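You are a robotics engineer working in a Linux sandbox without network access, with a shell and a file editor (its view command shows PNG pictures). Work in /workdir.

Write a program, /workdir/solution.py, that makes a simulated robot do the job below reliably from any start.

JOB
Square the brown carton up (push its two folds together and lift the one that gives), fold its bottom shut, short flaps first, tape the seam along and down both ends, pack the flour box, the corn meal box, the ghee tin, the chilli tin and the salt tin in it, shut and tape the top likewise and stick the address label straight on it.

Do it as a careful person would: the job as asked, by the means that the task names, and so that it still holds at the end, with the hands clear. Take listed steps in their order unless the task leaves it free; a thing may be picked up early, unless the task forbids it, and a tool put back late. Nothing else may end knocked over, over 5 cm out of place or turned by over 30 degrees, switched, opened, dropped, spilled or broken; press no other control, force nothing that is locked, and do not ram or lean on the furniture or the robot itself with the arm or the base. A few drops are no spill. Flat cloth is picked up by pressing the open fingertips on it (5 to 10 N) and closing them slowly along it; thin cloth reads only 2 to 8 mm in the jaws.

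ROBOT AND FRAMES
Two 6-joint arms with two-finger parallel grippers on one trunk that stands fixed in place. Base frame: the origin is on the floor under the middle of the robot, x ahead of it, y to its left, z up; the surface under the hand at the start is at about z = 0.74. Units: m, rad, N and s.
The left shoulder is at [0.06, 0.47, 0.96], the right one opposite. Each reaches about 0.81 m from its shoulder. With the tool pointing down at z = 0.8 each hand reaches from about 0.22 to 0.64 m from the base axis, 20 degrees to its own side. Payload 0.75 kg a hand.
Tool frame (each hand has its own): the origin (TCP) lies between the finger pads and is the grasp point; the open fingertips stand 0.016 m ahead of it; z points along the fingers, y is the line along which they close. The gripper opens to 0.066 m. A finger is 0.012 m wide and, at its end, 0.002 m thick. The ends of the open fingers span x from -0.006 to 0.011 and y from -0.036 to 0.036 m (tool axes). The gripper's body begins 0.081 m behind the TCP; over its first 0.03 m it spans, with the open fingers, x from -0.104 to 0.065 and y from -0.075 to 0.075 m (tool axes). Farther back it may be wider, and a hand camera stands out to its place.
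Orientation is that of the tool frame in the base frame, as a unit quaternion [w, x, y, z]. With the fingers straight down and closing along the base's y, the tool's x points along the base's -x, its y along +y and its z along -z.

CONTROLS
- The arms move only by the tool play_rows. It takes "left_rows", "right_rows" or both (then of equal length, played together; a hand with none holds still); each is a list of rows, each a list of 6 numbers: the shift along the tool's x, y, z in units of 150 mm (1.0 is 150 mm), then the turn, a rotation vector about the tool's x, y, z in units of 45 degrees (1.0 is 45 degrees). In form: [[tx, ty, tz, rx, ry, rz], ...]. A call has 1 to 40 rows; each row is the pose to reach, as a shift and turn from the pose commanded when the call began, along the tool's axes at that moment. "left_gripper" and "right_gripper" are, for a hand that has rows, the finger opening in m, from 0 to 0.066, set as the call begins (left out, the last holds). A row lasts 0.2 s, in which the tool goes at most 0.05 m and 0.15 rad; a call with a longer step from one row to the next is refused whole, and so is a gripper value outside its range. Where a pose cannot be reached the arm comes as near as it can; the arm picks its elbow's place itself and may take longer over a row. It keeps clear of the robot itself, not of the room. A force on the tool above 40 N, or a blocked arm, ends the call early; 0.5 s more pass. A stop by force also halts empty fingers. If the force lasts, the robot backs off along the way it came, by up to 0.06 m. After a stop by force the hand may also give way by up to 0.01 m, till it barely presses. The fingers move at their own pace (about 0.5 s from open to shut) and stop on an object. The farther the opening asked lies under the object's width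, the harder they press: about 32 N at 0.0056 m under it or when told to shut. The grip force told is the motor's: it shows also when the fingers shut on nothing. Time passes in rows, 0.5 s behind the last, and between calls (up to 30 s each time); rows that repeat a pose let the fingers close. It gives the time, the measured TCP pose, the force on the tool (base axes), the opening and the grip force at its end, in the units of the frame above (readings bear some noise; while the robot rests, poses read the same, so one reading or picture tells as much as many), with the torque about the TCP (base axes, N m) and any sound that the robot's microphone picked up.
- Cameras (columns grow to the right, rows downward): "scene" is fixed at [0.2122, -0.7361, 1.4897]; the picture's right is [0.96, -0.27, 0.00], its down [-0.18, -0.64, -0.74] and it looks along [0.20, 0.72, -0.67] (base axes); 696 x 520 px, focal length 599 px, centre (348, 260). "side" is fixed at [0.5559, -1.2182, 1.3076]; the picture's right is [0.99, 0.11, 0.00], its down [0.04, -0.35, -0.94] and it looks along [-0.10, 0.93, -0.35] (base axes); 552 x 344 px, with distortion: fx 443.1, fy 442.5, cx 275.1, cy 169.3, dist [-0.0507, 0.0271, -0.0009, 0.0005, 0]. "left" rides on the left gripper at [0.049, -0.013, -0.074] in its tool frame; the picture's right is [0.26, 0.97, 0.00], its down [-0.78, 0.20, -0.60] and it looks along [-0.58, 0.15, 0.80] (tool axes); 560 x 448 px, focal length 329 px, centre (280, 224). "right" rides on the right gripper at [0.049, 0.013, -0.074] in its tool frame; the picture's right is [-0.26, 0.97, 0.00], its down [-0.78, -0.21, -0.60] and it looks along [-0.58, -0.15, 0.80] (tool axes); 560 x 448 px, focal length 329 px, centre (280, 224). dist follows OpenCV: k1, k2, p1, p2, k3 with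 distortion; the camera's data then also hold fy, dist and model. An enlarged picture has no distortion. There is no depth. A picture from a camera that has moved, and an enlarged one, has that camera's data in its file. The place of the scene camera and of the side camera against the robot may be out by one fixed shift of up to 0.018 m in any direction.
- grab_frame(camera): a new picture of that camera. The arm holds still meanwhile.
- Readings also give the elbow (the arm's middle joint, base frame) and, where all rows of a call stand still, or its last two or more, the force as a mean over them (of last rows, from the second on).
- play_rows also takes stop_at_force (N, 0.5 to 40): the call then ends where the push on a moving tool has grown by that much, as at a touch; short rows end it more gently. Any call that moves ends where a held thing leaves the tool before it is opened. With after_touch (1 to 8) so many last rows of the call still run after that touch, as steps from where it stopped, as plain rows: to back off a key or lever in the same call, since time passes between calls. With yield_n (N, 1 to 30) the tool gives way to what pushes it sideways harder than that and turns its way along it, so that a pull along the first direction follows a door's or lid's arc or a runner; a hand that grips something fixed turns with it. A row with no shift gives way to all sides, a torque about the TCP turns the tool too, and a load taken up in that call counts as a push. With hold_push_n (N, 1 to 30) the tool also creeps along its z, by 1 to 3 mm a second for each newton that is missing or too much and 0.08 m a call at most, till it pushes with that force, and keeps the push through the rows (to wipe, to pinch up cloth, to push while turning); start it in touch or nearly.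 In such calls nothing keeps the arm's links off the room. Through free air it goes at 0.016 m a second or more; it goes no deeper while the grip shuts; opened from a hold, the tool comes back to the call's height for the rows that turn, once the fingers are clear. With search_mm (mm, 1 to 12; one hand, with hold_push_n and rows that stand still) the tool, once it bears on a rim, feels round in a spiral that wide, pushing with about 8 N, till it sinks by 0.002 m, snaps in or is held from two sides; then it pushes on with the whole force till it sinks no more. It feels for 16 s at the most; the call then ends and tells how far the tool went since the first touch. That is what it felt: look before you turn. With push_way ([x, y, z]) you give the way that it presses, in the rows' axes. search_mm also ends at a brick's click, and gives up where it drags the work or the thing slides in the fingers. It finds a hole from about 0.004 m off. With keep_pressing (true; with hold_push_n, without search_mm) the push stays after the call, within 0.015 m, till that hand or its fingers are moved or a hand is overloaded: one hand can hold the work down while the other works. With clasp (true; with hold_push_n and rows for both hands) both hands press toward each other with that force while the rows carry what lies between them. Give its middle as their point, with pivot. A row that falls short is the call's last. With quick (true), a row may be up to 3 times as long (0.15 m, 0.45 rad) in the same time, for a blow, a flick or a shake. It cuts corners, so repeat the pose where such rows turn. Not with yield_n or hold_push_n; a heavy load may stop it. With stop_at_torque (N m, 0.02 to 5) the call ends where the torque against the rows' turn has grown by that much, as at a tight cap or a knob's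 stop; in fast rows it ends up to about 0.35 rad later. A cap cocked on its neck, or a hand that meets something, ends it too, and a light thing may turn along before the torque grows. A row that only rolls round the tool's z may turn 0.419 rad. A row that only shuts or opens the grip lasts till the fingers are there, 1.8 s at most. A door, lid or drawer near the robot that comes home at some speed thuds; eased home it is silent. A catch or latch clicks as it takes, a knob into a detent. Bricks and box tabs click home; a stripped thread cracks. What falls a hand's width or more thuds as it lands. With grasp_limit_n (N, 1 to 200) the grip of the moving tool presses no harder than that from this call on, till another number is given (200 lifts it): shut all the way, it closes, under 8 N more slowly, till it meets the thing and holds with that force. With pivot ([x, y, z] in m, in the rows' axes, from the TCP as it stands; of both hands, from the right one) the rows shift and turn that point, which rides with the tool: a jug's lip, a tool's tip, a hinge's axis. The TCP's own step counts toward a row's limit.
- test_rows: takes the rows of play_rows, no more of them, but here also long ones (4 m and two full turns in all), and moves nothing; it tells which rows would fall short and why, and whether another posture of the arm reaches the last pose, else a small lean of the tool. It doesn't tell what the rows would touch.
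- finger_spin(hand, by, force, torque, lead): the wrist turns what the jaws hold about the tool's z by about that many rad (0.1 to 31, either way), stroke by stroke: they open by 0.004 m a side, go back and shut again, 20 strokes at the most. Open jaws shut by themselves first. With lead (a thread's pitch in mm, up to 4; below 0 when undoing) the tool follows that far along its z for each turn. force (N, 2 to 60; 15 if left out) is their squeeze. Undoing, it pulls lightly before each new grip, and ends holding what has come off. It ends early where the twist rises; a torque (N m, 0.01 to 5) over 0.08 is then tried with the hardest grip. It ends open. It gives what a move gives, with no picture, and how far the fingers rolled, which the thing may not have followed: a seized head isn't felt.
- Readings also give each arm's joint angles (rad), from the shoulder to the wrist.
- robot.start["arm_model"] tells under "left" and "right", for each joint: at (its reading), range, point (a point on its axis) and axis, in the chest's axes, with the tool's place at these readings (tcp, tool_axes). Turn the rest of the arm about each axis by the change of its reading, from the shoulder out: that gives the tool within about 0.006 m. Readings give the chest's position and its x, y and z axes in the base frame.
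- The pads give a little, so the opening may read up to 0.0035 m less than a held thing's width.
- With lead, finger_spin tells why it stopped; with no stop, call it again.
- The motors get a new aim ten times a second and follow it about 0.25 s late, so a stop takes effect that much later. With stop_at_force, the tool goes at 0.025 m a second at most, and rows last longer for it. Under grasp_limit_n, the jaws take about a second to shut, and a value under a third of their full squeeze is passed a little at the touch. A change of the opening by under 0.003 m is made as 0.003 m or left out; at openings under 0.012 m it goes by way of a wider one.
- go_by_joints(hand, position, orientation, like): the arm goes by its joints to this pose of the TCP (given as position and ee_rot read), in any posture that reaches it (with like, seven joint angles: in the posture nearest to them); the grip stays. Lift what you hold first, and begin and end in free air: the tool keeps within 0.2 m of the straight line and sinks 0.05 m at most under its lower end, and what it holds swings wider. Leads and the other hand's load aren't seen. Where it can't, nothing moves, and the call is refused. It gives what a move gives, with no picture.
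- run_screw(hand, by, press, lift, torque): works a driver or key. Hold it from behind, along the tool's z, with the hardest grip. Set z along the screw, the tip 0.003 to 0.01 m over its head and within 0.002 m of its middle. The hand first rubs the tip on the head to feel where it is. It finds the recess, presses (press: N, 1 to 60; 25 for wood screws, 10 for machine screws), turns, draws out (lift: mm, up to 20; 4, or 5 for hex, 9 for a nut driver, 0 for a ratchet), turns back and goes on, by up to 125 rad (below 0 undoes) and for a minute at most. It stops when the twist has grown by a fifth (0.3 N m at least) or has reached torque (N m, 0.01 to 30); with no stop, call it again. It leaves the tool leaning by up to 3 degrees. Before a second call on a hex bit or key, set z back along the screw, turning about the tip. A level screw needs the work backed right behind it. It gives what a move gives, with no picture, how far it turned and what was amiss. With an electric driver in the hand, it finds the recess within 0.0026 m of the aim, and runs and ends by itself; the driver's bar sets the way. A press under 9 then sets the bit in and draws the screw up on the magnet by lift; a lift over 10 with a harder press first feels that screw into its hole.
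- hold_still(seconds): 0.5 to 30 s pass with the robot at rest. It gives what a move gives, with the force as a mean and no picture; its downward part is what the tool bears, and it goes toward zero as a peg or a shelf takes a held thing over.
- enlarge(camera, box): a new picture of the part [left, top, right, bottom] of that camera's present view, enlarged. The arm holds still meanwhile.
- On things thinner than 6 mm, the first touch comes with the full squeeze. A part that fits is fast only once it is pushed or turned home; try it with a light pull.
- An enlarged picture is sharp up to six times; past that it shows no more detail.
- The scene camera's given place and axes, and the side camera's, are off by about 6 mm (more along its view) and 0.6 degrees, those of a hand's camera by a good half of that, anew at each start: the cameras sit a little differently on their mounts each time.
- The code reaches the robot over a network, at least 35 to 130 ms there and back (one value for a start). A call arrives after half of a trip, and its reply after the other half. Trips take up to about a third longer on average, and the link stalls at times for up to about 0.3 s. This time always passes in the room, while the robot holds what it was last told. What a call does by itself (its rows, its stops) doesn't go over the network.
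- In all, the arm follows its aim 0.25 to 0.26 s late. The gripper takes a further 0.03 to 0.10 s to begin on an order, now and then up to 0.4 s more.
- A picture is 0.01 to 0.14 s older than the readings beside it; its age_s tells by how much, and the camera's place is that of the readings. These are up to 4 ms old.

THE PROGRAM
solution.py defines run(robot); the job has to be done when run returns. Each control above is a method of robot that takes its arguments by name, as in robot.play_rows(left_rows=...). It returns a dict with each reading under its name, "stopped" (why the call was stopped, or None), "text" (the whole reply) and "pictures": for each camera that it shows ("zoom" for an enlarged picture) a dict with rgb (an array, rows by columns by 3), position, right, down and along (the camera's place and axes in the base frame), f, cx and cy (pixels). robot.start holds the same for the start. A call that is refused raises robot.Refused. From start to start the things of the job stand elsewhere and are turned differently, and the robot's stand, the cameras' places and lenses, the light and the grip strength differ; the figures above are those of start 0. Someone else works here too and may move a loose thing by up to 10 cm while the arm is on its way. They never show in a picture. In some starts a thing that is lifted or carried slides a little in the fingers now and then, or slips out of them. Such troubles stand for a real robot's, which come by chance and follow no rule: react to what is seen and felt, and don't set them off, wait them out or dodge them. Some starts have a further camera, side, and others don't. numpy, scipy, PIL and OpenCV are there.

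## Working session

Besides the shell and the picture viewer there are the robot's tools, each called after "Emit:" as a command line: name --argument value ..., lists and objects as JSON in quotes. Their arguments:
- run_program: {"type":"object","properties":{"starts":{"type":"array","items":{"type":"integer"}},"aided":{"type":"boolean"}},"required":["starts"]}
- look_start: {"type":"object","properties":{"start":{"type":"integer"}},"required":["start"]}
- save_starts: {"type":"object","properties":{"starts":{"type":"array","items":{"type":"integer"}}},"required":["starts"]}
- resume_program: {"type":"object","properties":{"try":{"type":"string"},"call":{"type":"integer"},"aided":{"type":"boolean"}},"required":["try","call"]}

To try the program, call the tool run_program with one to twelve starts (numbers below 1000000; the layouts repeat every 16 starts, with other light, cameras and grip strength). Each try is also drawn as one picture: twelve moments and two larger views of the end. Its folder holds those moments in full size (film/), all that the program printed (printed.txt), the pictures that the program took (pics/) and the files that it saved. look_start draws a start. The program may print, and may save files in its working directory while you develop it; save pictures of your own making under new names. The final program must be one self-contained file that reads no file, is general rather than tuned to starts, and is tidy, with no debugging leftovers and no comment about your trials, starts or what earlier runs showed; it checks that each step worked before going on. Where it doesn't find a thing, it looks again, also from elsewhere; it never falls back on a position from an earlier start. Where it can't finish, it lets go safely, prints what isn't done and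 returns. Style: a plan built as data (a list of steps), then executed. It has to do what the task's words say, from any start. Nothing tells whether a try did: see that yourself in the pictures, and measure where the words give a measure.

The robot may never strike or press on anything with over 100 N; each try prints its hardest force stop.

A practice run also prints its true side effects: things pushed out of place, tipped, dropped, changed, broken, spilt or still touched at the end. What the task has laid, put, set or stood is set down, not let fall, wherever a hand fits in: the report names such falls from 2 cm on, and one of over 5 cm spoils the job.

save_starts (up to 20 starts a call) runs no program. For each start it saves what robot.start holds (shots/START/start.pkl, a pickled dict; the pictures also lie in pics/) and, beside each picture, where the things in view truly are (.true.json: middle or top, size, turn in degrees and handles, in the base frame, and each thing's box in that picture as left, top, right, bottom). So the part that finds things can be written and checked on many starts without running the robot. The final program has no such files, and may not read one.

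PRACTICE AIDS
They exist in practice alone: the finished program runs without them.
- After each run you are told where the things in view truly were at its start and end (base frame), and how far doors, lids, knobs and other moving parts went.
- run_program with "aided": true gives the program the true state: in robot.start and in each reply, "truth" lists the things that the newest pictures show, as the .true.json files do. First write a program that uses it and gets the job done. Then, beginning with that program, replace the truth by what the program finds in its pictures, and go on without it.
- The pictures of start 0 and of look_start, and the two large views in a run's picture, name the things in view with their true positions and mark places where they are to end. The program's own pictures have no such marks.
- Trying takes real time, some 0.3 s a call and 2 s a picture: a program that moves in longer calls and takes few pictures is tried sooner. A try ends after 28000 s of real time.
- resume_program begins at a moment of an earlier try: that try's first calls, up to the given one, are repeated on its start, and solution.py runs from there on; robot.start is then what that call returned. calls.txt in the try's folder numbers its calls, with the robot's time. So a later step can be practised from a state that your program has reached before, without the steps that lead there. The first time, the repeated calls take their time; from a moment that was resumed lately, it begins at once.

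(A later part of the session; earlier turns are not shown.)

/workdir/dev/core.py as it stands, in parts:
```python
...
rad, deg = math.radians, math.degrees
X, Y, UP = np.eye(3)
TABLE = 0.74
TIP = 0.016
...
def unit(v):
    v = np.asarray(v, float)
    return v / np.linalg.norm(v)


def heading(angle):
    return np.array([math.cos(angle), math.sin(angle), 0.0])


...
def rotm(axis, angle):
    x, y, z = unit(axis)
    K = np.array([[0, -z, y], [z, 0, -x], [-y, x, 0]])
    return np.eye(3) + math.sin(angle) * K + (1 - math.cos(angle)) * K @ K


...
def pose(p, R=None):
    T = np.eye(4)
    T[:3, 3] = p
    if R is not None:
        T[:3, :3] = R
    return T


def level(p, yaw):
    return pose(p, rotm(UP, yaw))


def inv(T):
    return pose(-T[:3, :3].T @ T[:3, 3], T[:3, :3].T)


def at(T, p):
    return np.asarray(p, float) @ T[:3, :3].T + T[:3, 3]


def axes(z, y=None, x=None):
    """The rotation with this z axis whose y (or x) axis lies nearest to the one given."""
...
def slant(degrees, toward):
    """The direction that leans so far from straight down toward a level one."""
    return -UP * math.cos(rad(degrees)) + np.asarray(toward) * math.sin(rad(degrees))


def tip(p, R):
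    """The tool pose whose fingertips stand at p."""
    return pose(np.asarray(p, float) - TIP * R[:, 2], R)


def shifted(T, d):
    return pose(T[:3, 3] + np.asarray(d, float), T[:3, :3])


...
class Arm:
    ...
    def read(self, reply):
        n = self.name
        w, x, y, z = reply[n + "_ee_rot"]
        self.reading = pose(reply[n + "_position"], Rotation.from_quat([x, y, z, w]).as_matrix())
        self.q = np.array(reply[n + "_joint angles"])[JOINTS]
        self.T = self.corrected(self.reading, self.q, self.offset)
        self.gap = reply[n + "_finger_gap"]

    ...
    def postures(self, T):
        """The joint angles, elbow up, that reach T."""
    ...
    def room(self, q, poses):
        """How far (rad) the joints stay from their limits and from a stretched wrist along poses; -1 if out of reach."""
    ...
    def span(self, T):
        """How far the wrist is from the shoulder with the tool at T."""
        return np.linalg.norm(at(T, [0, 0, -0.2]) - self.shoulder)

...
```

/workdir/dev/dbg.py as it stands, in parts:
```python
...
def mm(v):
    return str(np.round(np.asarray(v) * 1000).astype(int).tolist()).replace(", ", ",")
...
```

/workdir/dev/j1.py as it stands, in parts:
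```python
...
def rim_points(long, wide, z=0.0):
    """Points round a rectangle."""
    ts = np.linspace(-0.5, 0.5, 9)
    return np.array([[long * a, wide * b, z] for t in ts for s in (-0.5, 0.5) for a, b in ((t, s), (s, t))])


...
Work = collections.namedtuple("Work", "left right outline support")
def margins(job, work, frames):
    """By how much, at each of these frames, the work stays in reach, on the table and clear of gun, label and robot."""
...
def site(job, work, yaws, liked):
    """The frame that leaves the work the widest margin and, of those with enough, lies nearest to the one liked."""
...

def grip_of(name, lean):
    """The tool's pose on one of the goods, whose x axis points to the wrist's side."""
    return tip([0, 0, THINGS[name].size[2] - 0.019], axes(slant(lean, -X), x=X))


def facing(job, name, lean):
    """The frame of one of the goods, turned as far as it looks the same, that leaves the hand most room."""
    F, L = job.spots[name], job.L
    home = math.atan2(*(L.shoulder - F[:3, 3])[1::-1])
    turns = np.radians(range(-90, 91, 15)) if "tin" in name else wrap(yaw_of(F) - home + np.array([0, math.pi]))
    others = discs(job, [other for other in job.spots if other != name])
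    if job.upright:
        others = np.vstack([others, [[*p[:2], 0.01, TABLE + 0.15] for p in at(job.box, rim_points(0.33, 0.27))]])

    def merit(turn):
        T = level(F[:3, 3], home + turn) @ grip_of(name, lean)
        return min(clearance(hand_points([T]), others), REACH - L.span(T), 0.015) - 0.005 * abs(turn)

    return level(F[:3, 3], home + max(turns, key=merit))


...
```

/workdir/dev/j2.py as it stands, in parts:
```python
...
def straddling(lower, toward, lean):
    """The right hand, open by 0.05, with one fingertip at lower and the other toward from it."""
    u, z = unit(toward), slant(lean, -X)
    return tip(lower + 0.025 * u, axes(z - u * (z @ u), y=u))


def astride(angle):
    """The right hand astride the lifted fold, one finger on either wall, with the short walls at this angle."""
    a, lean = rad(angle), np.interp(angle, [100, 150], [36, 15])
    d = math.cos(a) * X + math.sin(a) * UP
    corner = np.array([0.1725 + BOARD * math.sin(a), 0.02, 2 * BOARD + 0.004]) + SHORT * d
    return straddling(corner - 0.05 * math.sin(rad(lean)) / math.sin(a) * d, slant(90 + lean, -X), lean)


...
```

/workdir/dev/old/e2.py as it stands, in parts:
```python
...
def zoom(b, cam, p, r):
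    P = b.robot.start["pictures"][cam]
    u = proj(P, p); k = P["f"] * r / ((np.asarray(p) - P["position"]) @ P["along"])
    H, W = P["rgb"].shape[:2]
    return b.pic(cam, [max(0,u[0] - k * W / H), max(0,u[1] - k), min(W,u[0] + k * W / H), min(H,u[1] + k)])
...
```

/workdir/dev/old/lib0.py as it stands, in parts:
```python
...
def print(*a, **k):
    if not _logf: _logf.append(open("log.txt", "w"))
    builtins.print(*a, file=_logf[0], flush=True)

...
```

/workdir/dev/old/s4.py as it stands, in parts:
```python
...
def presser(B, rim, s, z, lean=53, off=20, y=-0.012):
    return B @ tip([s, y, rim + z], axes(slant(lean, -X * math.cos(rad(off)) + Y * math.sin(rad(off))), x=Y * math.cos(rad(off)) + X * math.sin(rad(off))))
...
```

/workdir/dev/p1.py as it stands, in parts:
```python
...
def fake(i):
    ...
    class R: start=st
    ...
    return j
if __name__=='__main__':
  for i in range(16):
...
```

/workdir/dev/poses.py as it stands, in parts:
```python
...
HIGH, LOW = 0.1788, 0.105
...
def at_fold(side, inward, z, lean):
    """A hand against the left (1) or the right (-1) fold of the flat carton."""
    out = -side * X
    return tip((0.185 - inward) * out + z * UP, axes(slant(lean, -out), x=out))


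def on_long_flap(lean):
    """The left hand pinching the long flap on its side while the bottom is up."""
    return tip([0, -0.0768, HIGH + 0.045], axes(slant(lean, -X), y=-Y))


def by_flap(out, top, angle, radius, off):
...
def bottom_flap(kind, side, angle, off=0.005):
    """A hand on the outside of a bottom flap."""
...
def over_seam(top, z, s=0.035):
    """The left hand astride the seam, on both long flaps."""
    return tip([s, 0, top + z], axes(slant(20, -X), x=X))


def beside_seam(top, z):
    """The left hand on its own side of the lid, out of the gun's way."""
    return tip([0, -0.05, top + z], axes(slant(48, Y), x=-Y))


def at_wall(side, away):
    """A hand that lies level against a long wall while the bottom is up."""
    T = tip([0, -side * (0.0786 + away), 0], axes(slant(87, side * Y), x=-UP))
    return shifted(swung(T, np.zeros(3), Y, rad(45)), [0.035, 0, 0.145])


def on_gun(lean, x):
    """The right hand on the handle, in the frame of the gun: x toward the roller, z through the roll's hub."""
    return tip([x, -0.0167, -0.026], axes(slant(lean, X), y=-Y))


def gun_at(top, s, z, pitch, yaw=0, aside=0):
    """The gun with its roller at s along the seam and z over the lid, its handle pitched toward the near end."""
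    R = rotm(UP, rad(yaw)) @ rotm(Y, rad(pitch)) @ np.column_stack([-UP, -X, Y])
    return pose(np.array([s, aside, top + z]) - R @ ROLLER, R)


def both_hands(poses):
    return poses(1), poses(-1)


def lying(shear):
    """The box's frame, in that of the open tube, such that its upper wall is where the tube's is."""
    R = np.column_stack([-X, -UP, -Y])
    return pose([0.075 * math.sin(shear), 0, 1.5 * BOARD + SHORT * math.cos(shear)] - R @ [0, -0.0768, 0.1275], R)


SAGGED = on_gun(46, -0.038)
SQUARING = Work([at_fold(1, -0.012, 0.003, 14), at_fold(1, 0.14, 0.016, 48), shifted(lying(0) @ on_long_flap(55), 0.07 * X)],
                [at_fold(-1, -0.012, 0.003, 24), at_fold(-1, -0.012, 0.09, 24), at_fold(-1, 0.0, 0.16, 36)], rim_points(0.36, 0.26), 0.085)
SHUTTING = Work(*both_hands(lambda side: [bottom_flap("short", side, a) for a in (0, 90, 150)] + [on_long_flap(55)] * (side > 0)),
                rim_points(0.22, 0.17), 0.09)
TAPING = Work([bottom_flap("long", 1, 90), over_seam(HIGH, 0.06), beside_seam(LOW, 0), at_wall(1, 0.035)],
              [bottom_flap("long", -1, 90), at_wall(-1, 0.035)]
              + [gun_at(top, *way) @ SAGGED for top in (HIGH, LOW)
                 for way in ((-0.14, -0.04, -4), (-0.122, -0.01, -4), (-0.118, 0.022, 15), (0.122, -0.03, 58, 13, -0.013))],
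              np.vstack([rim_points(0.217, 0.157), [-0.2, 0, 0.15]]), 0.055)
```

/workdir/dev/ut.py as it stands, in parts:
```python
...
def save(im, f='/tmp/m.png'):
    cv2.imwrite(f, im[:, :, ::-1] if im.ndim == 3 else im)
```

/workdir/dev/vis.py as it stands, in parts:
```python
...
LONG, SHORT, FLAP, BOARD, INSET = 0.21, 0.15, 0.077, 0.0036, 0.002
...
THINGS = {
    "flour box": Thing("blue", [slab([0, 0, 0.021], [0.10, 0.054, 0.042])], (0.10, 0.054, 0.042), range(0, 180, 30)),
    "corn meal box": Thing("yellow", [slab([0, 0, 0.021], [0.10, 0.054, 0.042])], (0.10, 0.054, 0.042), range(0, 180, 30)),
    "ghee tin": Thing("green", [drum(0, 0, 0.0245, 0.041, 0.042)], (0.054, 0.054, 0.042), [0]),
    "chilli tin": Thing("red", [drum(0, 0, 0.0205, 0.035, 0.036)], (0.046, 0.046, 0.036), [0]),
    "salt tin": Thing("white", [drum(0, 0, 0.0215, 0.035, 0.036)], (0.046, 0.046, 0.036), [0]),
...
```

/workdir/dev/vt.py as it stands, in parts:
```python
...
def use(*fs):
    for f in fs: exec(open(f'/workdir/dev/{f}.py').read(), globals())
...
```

```bash
cd /workdir/dev && cat > /tmp/a1.py <<'E'
exec(open('/workdir/dev/p1.py').read().split("if __name__")[0]); use('j2')
def log(*a): pass
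j=fake(8); R=j.R; L=j.L
follows = lambda a: 0.1425 * (1 - math.cos(rad(min(a, 90)))) * np.interp(a, [25, 60], [0, 1])
for yaw in (-115,-105,-95,-85,-75,-65):
  for x,y in ((0.34,0.0),(0.34,0.17),(0.42,0.0),(0.42,0.13),(0.48,0.0),(0.48,0.16)):
    F=level([x,y,TABLE],rad(yaw))
    right = lambda inward, z=0.003, lean=24: F @ at_fold(-1, inward, z, lean)
    under = lambda a: right(SHORT * (1 - math.cos(rad(a))) + 0.002 - follows(a), SHORT * math.sin(rad(a)) - np.interp(a, [25, 90], [0.004, 0.02]), np.interp(a, [25, 70], [24, 36]))
    lower = at(inv(F) @ under(92), [0, 0, TIP]) + 0.02 * Y
    roll=[F @ straddling(lower, u, 36) for u in ([0.05, -1, 0.3], [0, -1, 1], [-0.5, -0.5, 0.75], [-0.75, 0, 0.68])]
    P=[right(-0.012, 0.12), right(0), under(90)]+roll+[F @ astride(94), F @ astride(137)]
    print(yaw,x,y,[[round(float(R.room(q,P[:n])),2) for n in (3,7,8,9)] for q in R.postures(P[0])], np.round([R.span(T) for T in P],2))
E
python3 /tmp/a1.py
```

```text
-115 0.34 0.0 [[-1.0, -1.0, -1.0, -1.0], [-1.0, -1.0, -1.0, -1.0]] [0.28 0.28 0.26 0.28 0.28 0.25 0.27 0.3  0.42]
-115 0.34 0.17 [[0.3, -1.0, -1.0, -1.0]] [0.43 0.43 0.41 0.41 0.39 0.38 0.41 0.44 0.57]
-115 0.42 0.0 [[0.19, -1.0, -1.0, -1.0], [0.2, 0.2, 0.2, 0.2]] [0.33 0.33 0.32 0.34 0.35 0.31 0.33 0.35 0.47]
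-115 0.42 0.13 [[0.04, -1.0, -1.0, -1.0], [0.32, 0.26, 0.26, 0.26]] [0.43 0.43 0.41 0.42 0.41 0.39 0.42 0.44 0.57]
-115 0.48 0.0 [[0.28, -1.0, -1.0, -1.0], [0.31, 0.31, 0.31, 0.31]] [0.38 0.38 0.36 0.39 0.4  0.36 0.38 0.4  0.52]
-115 0.48 0.16 [[0.06, -1.0, -1.0, -1.0], [0.43, 0.38, 0.38, -1.0]] [0.49 0.49 0.47 0.48 0.48 0.46 0.48 0.5  0.63]
-105 0.34 0.0 [[0.21, 0.03, -1.0, -1.0], [0.21, 0.21, 0.21, 0.21]] [0.3  0.29 0.28 0.31 0.33 0.28 0.3  0.32 0.43]
-105 0.34 0.17 [[0.09, -1.0, -1.0, -1.0], [0.34, 0.32, 0.32, 0.32]] [0.43 0.43 0.41 0.43 0.42 0.4  0.42 0.45 0.58]
-105 0.42 0.0 [[0.35, -1.0, -1.0, -1.0], [0.35, 0.35, 0.35, 0.35]] [0.36 0.36 0.34 0.38 0.4  0.35 0.36 0.38 0.49]
-105 0.42 0.13 [[0.21, -1.0, -1.0, -1.0], [0.43, 0.43, 0.43, 0.27]] [0.44 0.44 0.43 0.45 0.46 0.42 0.44 0.46 0.58]
-105 0.48 0.0 [[0.37, -1.0, -1.0, -1.0], [0.46, 0.46, 0.46, 0.46]] [0.41 0.41 0.39 0.43 0.46 0.41 0.41 0.43 0.53]
-105 0.48 0.16 [[0.19, -1.0, -1.0, -1.0], [0.38, 0.38, 0.38, -1.0]] [0.51 0.51 0.49 0.52 0.53 0.49 0.5  0.52 0.64]
-95 0.34 0.0 [[0.36, 0.12, -1.0, -1.0], [0.36, 0.36, 0.36, 0.36]] [0.33 0.32 0.32 0.36 0.39 0.33 0.34 0.35 0.45]
-95 0.34 0.17 [[0.24, -1.0, -1.0, -1.0], [0.46, 0.46, 0.46, 0.25]] [0.45 0.45 0.43 0.46 0.47 0.43 0.45 0.47 0.59]
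-95 0.42 0.0 [[0.42, 0.05, -1.0, -1.0], [0.51, 0.51, 0.51, 0.51]] [0.4  0.39 0.38 0.43 0.46 0.4  0.4  0.42 0.5 ]
-95 0.42 0.13 [[0.3, -1.0, -1.0, -1.0], [0.48, 0.46, 0.46, 0.16]] [0.47 0.47 0.46 0.49 0.52 0.47 0.47 0.49 0.6 ]
-95 0.48 0.0 [[0.39, -1.0, -1.0, -1.0], [0.54, 0.45, 0.45, 0.44]] [0.45 0.44 0.44 0.48 0.52 0.46 0.46 0.47 0.55]
-95 0.48 0.16 [[0.26, -1.0, -1.0, -1.0], [0.29, 0.18, 0.18, -1.0]] [0.53 0.53 0.52 0.56 0.58 0.53 0.54 0.56 0.66]
-85 0.34 0.0 [[0.45, 0.17, -1.0, -1.0], [0.51, 0.51, 0.51, 0.51]] [0.37 0.36 0.36 0.41 0.45 0.39 0.38 0.39 0.47]
-85 0.34 0.17 [[0.31, -1.0, -1.0, -1.0], [0.46, 0.41, 0.41, 0.12]] [0.48 0.48 0.46 0.5  0.53 0.48 0.48 0.5  0.6 ]
-85 0.42 0.0 [[0.41, 0.1, -1.0, -1.0], [0.57, 0.44, 0.44, 0.44]] [0.44 0.43 0.43 0.48 0.52 0.46 0.45 0.46 0.52]
-85 0.42 0.13 [[0.33, -1.0, -1.0, -1.0], [0.39, 0.23, 0.23, -1.0]] [0.51 0.51 0.5  0.54 0.57 0.52 0.52 0.53 0.62]
-85 0.48 0.0 [[0.37, 0.02, -1.0, -1.0], [0.44, 0.2, 0.2, 0.2]] [0.49 0.49 0.48 0.53 0.58 0.52 0.51 0.51 0.57]
-85 0.48 0.16 [[0.15, -1.0, -1.0, -1.0], [0.15, -1.0, -1.0, -1.0]] [0.57 0.57 0.56 0.61 0.64 0.58 0.58 0.59 0.68]
-75 0.34 0.0 [[0.42, 0.15, 0.07, -1.0], [0.62, 0.49, 0.49, 0.49]] [0.42 0.41 0.41 0.46 0.51 0.44 0.43 0.44 0.49]
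-75 0.34 0.17 [[0.33, -1.0, -1.0, -1.0], [0.36, 0.14, 0.14, -1.0]] [0.52 0.51 0.51 0.55 0.59 0.53 0.53 0.54 0.62]
-75 0.42 0.0 [[0.38, -1.0, -1.0, -1.0], [0.46, 0.2, 0.2, 0.2]] [0.49 0.48 0.48 0.53 0.58 0.52 0.5  0.51 0.55]
-75 0.42 0.13 [[0.25, -1.0, -1.0, -1.0], [0.25, -1.0, -1.0, -1.0]] [0.55 0.55 0.54 0.59 0.63 0.57 0.56 0.57 0.64]
-75 0.48 0.0 [[0.3, -1.0, -1.0, -1.0], [0.3, -1.0, -1.0, -1.0]] [0.54 0.53 0.54 0.59 0.64 0.57 0.56 0.56 0.59]
-75 0.48 0.16 [] [0.62 0.61 0.61 0.66 0.7  0.64 0.63 0.64 0.7 ]
-65 0.34 0.0 [[0.39, -1.0, -1.0, -1.0], [0.52, 0.28, 0.28, 0.28]] [0.46 0.45 0.46 0.51 0.56 0.5  0.48 0.48 0.51]
-65 0.34 0.17 [[0.21, -1.0, -1.0, -1.0], [0.21, -1.0, -1.0, -1.0]] [0.56 0.56 0.55 0.6  0.65 0.58 0.58 0.58 0.64]
-65 0.42 0.0 [[0.33, -1.0, -1.0, -1.0], [0.33, -1.0, -1.0, -1.0]] [0.53 0.53 0.53 0.58 0.64 0.57 0.55 0.55 0.57]
-65 0.42 0.13 [[0.03, -1.0, -1.0, -1.0], [0.03, -1.0, -1.0, -1.0]] [0.6  0.59 0.59 0.64 0.69 0.63 0.61 0.62 0.66]
-65 0.48 0.0 [[0.1, -1.0, -1.0, -1.0], [0.1, -1.0, -1.0, -1.0]] [0.59 0.58 0.59 0.64 0.69 0.63 0.61 0.61 0.62]
-65 0.48 0.16 [] [0.66 0.66 0.66 0.71 0.76 0.69 0.68 0.68 0.72]
```

```bash
cd /workdir/dev && python3 - <<'E'
import re
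s=open('poses.py').read()
s=s.replace('''def on_long_flap(lean):
    """The left hand pinching the long flap on its side while the bottom is up."""
    return tip([0, -0.0768, HIGH + 0.045], axes(slant(lean, -X), y=-Y))

''','''def folds_shift(angle):
    """How far the flat carton is pushed along by the time its short walls have risen to this angle."""
    return 0.1425 * (1 - math.cos(rad(min(angle, 90)))) * np.interp(angle, [25, 60], [0, 1])


def behind_fold(angle):
    """The left hand behind the fold that stays down."""
    return at_fold(1, folds_shift(angle), np.interp(angle, [25, 35, 88], [0.004, 0.008, 0.016]), np.interp(angle, [35, 88], [14, 48]))


def under_fold(angle):
    """The right hand under the fold that rises."""
    return at_fold(-1, SHORT * (1 - math.cos(rad(angle))) + 0.002 - folds_shift(angle),
                   SHORT * math.sin(rad(angle)) - np.interp(angle, [25, 90], [0.004, 0.02]), np.interp(angle, [25, 70], [24, 36]))


def straddling(lower, toward, lean):
    """The right hand, open by 0.05, with one fingertip at lower and the other toward from it."""
    u, z = unit(toward), slant(lean, -X)
    return tip(lower + 0.025 * u, axes(z - u * (z @ u), y=u))


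def astride(angle):
    """The right hand astride the lifted fold, one finger on either wall, with the short walls at this angle."""
    a, lean = rad(angle), np.interp(angle, [100, 150], [36, 15])
    d = math.cos(a) * X + math.sin(a) * UP
    corner = np.array([0.1725 + BOARD * math.sin(a), 0.02, 2 * BOARD + 0.004]) + SHORT * d
    return straddling(corner - 0.05 * math.sin(rad(lean)) / math.sin(a) * d, slant(90 + lean, -X), lean)


def at_tube(side, away):
    """A hand against a short wall of the open tube, where it is well above the table before and after standing it up."""
    up = unit(UP - Y)
    return tip([side * (0.1086 + away), -0.04, 0.145], axes(-side * X - 0.25 * up, x=-up))

''')
s=s.replace('''def at_wall(side, away):''','''def presser(yaw, s, z):
    """The left hand on the near short flap, at the edge on its own side; yaw is the box's."""
    toward = heading(rad(146) - yaw + math.pi)
    return tip([s, -0.055, LOW - 0.006 + z], axes(slant(46, toward), x=np.cross(toward, UP)))


def at_full_box(side, away):
    """A hand against a long wall of the upright box."""
    return tip([0, -side * (0.0816 + away), 0.065], axes(slant(30, side * Y), x=-side * Y))


def at_wall(side, away):''')
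a=s.index('def lying(shear)')
s=s[:a]+'''def lying(shear):
    """The box's frame, in that of the open tube, such that its short walls are where the hands take the tube's."""
    R = np.column_stack([-X, -UP, -Y])
    return pose([0.04 * math.tan(shear), 0, 0.0786 * math.cos(shear)] - R @ [0, 0, 0.1275], R)


def on_end(angle, height):
    """The box's frame, in the one that it had bottom up, when tipped over its far end with its middle at this height."""
    return pose(height * UP, rotm(Y, -rad(angle))) @ pose(-0.1 * UP)


def grip_of(name, lean):
    """The tool's pose on one of the goods, whose x axis points to the wrist's side."""
    return tip([0, 0, THINGS[name].size[2] - 0.019], axes(slant(lean, -X), x=X))


ON_LONG_FLAP = tip([0, -0.0768, HIGH + 0.045], axes(slant(35, -X), y=-Y))
ON_SHORT_FLAP = tip([0.105, 0, 0.03], axes(-slant(35, Y), y=-X))
OVERTURNED = pose(HIGH * UP, rotm(Y, math.pi))
ON_HANDLE, SAGGED = on_gun(30, -0.04), on_gun(46, -0.038)
SLOTS = [(level([-0.058, 0.031, 0.0072], rad(-40)), 15), (level([-0.058, -0.035, 0.0072], rad(40)), 15), (level([-0.008, 0, 0.0072], 0), 15),
         (level([0.053, 0, 0.0072], rad(90)), 0), (level([0.053, 0, 0.0492], rad(90)), 0)]

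SQUARING = Work([at_fold(1, -0.012, 0.003, 14), behind_fold(90), shifted(lying(0) @ at_tube(1, 0.035), 0.07 * X)],
                [at_fold(-1, -0.012, 0.003, 24), under_fold(40), astride(94), astride(137), shifted(lying(0) @ at_tube(-1, 0.035), 0.07 * X),
                 straddling([0.18, 0.02, 0.13], [0, -1, 1], 36)], rim_points(0.36, 0.26), 0.085)
SHUTTING = Work(*both_hands(lambda side: [bottom_flap("short", side, a) for a in (0, 90, 150)] + [at_tube(side, 0.04)] + [ON_LONG_FLAP] * (side > 0)),
                rim_points(0.22, 0.17), 0.09)
TAPING = Work([bottom_flap("long", 1, 90), over_seam(HIGH, 0.06), beside_seam(LOW, 0), at_wall(1, 0.035)],
              [bottom_flap("long", -1, 90), at_wall(-1, 0.035)]
              + [gun_at(top, *way) @ SAGGED for top in (HIGH, LOW)
                 for way in ((-0.14, -0.04, -4), (-0.122, -0.01, -4), (-0.118, 0.022, 15), (0.122, -0.03, 58, 13, -0.013))],
              np.vstack([rim_points(0.217, 0.157), [-0.2, 0, 0.15]]), 0.055)
PACKING = Work(*both_hands(lambda side: [place(kind, side, a) for kind in ("long", "short")
                                         for place, a in ((inside_flap, 0), (inside_flap, -102), (top_flap, -55), (top_flap, 90))]
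                           + [shifted(F @ grip_of("ghee tin", lean), 0.13 * UP) for F, lean in SLOTS if side > 0]
                           + [OVERTURNED @ ON_SHORT_FLAP] * (side < 0)),
               np.vstack([rim_points(0.217, 0.157), rim_points(0.37, 0.15, 0.085), rim_points(0.21, 0.31, 0.085)]), 0.075)
'''
open('poses.py','w').write(s)
s=open('j1.py').read()
a=s.index('def grip_of'); b=s.index('def facing')
open('j1.py','w').write(s[:a]+s[b:])
E
cat > /tmp/a1.py <<'E'
exec(open('/workdir/dev/p1.py').read().split("if __name__")[0])
for i in range(16):
    j=fake(i); print(i,end='')
    F=site(j,SQUARING,range(-105,-74,10),j.box); B=site(j,TAPING,range(135,171,5),level([j.near+0.14,0.02,TABLE],rad(153))); site(j,SHUTTING,[90],B); print(mm(margins(j,PACKING,[B])[:,0]),end=''); site(j,PACKING,range(135,171,5),B); print()
E
python3 /tmp/a1.py
```

```text
0   site [405,80] -85 [203,17,50,90,85,21]   site [395,10] 145 [38,17,70,81,20,84]   site [400,10] 90 [20,58,40,155,140,42][-17,24,50,50,25,32]   site [385,40] 145 [12,15,40,60,15,62]
1   site [366,10] -105 [136,127,20,93,19,20]   site [396,10] 145 [37,16,80,71,20,86]   site [401,10] 90 [19,58,50,145,141,42][-18,23,60,40,26,27]   site [386,40] 145 [11,14,50,50,16,58]
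2   site [360,150] -105 [207,18,100,13,13,18]   site [360,50] 150 [104,4,130,12,2,0]   site [365,50] 90 [69,50,100,95,105,13][34,10,110,-13,-13,0]   site [360,60] 135 [41,49,110,1,1,9]
3   site [355,120] -85 [265,17,50,90,35,16]   site [375,10] 150 [70,15,100,42,17,19]   site [380,10] 90 [35,71,70,125,120,26][-6,22,80,17,2,19]   site [385,50] 140 [19,26,90,15,20,19]
4   site [415,100] -95 [172,14,50,90,95,14]   site [405,0] 145 [24,14,70,81,28,16]   site [400,0] 90 [14,65,30,165,140,13][-31,21,50,50,35,16]   site [385,40] 145 [12,15,30,70,15,19]
5   site [445,60] -95 [128,23,90,50,120,12]   site [395,10] 145 [38,17,70,81,20,83]   site [400,10] 90 [20,58,40,155,140,42][-17,24,50,50,25,19]   site [385,40] 145 [12,15,40,60,15,41]
6   site [415,120] -105 [145,12,110,31,68,18]   site [375,10] 150 [70,15,100,70,17,13]   site [380,10] 90 [35,71,70,154,120,26][-6,22,80,46,2,13]   site [385,40] 145 [12,15,90,39,15,19]
7   site [390,60] -105 [143,74,140,21,43,23]   site [360,0] 155 [66,14,140,42,14,71]   site [365,0] 90 [39,88,110,133,105,42][-5,22,120,24,-14,22]   site [380,40] 140 [14,36,140,13,15,64]
8   site [375,130] -95 [220,14,110,55,55,13]   site [345,-10] 160 [57,14,110,43,13,55]   site [340,-10] 90 [50,110,70,150,80,22][-5,22,90,31,-20,19]   site [375,40] 135 [17,54,120,17,16,20]
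9   site [415,50] -95 [149,50,60,80,95,19]   site [395,10] 145 [37,17,70,81,20,83]   site [400,10] 90 [20,58,40,155,140,42][-17,24,50,50,25,19]   site [385,40] 145 [12,15,40,60,15,42]
10   site [365,40] -105 [154,105,100,15,18,20]   site [345,-10] 160 [57,14,110,19,13,50]   site [340,-10] 90 [50,110,70,127,80,42][-5,22,90,8,-20,34]   site [365,20] 135 [7,74,110,3,6,35]
11   site [450,70] -95 [128,12,30,110,125,14]   site [410,-10] 145 [14,15,20,131,33,45]   site [435,40] 90 [10,15,10,185,175,42][-42,22,0,100,40,21]   site [420,70] 135 [6,2,10,101,61,51]
12   site [403,70] -105 [136,58,90,36,56,35]   site [373,10] 150 [71,16,90,65,15,107]   site [378,10] 90 [36,72,60,149,118,42][-5,23,70,41,0,62]   site [383,40] 145 [13,16,80,34,13,81]
13   site [450,70] -95 [128,12,110,34,125,15]   site [390,10] 145 [42,21,80,75,20,75]   site [395,10] 90 [24,62,50,149,135,42][-14,28,60,44,20,19]   site [380,40] 140 [14,36,50,59,15,39]
14   site [423,110] -105 [134,15,20,93,76,12]   site [403,0] 145 [25,16,30,121,26,33]   site [428,40] 90 [15,19,20,175,168,21][-30,22,10,90,33,19]   site [403,60] 135 [15,21,10,101,44,19]
15   site [388,70] -85 [212,36,30,110,68,14]   site [398,10] 145 [35,15,70,81,21,53]   site [403,10] 90 [18,57,40,155,143,42][-19,21,50,50,28,19]   site [378,40] 140 [15,38,30,75,13,23]
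```

```bash
cd /workdir && ls runs/002* runs/002*/pics | head -30; ls runs/084_start8/pics runs/083_start8/pics runs/082_start8/pics; cat dev/old/e37.py dev/old/e38.py | head -70
```

```text
runs/002_start0:
calls.txt
film
film.png
pics
printed.txt
solution.py

runs/002_start0/pics:
000_left.json
000_left.png
000_right.json
000_right.png
000_scene.json
000_scene.png
000_side.json
000_side.png
001_zoom.json
001_zoom.png
002_zoom.json
002_zoom.png
003_zoom.json
003_zoom.png
004_zoom.json
004_zoom.png
005_zoom.json
005_zoom.png
runs/083_start8/pics:
493_side.json
493_side.png
494_zoom.json
494_zoom.png

runs/084_start8/pics:
493_side.json
493_side.png
494_zoom.json
494_zoom.png
497_zoom.json
497_zoom.png
502_zoom.json
502_zoom.png
504_zoom.json
504_zoom.png
506_zoom.json
506_zoom.png
508_zoom.json
508_zoom.png
RESUME = 68
def lab(b, tag):
    t = truth(b).get("address label")
    brief(b, tag, "R")
    if t: print("    label", mm(t["centre"]), t["yaw"], t["tilt"], t["foot_top_z"], "in hand", mm(at(inv(b.R.T), t["centre"])))
def main(b):
    L, R = b.L, b.R
    b.took(b.robot.hold_still(seconds=0.5))
    b.ready(L, [L.park])
    F = level([0.438, -0.37, 0.815], rad(26))
    H = tip([-0.057 + 0.016, 0, 0], axes(slant(72, X), y=-UP))
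    for k in (1, -1):
        Hk = H @ level([0, 0, 0], (1 - k) * math.pi / 2); print(k, [round(R.room(q, [backed(F @ Hk, 0.05), F @ Hk, shifted(F @ Hk, 0.1 * UP)]), 2) for q in R.postures(backed(F @ Hk, 0.05))], (F @ Hk)[:3, 0])
    b.ready(R, [shifted(backed(F @ H, 0.05), 0.05 * UP), backed(F @ H, 0.05), F @ H])
    b.move({R: shifted(F @ H, -0.04 * F[:3, 0])}, grips={R: 0.03}); b.settle(R)
    b.move({R: F @ H}, step=0.01); lab(b, "at"); snap(b, "right"); snap(b, "side", [0.42, -0.38, 0.82], 0.09)
    b.move({}, grips={R: 0}, rest=4); lab(b, "shut"); snap(b, "side", [0.42, -0.38, 0.82], 0.09)
    b.move({R: shifted(F @ H, 0.02 * UP - 0.01 * F[:3, 0])}, step=0.005); lab(b, "lift"); snap(b, "side", [0.42, -0.38, 0.82], 0.09)
    b.move({R: shifted(F @ H, 0.12 * UP - 0.02 * F[:3, 0])}, step=0.01); lab(b, "up"); snap(b, "side", [0.42, -0.38, 0.92], 0.09); snap(b, "right")
RESUME = 80
def lab(b, tag):
    t = truth(b).get("address label")
    brief(b, tag, "R")
    if t: print("    label", mm(t["centre"]), t["yaw"], t["tilt"], t["foot_top_z"], "in hand", mm(at(inv(b.R.T), t["centre"])))
def trow(b, arm, Ts):
    steps = [inv(arm.cmd) @ T for T in Ts]
    r = b.robot.test_rows(**{arm.name + "_rows": [np.r_[D[:3, 3] / 0.15, rotvec(D[:3, :3]) / (math.pi / 4)].tolist() for D in steps]})
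    return r
def main(b):
    L, R = b.L, b.R
    b.took(b.robot.hold_still(seconds=0.5))
    b.ready(L, [L.park])
    F = level([0.438, -0.37, 0.815], rad(26))
    H = tip([-0.057 + 0.014, 0, -0.002], axes(slant(50, X), y=-UP))
    b.ready(R, [shifted(F @ H, 0.10 * UP), shifted(F @ H, -0.03 * F[:3, 0]), F @ H])
    for Fk in (F, level([0.422, -0.469, 0.815], rad(23)), level([0.428, -0.421, 0.815], rad(-10))):
        for t in (40, 50, 60):
            Hk = tip([-0.057 + 0.014, 0, -0.002], axes(slant(t, X), y=-UP))
            r = trow(b, R, [shifted(Fk @ Hk, 0.1 * UP), Fk @ Hk, backed(Fk @ Hk, 0.03)])
            print(t, mm(Fk[:3, 3]), r["text"][:400].replace("\n", " | "))
    print({k: v for k, v in r.items() if k != "text"})
    b.move({R: backed(F @ H, 0.03)}, grips={R: 0.035}); b.settle(R)
    b.move({R: F @ H}, step=0.01); lab(b, "at"); snap(b, "right"); snap(b, "side", [0.42, -0.38, 0.82], 0.09)
    b.move({}, grips={R: 0}, rest=4); lab(b, "shut"); snap(b, "side", [0.42, -0.38, 0.82], 0.09)
    b.move({R: shifted(F @ H, 0.03 * UP + 0.005 * F[:3, 0])}, step=0.005); lab(b, "lift"); snap(b, "side", [0.42, -0.38, 0.82], 0.09)
    b.move({R: shifted(F @ H, 0.12 * UP + 0.02 * F[:3, 0])}, step=0.01); lab(b, "up"); snap(b, "side", [0.42, -0.38, 0.90], 0.11); snap(b, "right")ls: cannot access 'runs/082_start8/pics': No such file or directory
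```

```bash
cd /workdir && python3 -c "
from PIL import Image
import glob
fs=sorted(glob.glob('runs/002_start0/pics/*zoom.png'))
ims=[Image.open(f).resize((348,260)) for f in fs]
M=Image.new('RGB',(348*3,520))
for i,im in enumerate(ims): M.paste(im,(i%3*348,i//3*260))
M.save('/tmp/m.png')"
```

```text
(no output)
```

View /tmp/m.png

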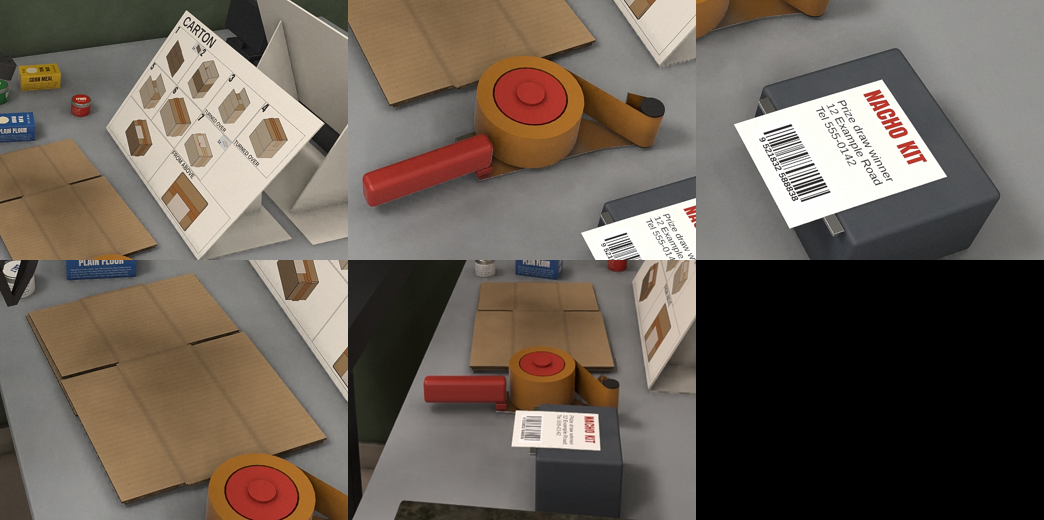

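```bash
cd /workdir && python3 -c "
import cv2,numpy as np,glob
im=cv2.imread(sorted(glob.glob('runs/002_start0/pics/*zoom.png'))[0]); print(im.shape)
k=im.shape[1]/348
src=np.float32([[184,11],[325,135],[212,257],[106,136]])*k
dst=np.float32([[0,0],[800,0],[800,640],[0,640]])
cv2.imwrite('/tmp/m.png',cv2.warpPerspective(im,cv2.getPerspectiveTransform(src,dst),(800,640),flags=cv2.INTER_CUBIC))"
```

```text
(520, 696, 3)
```

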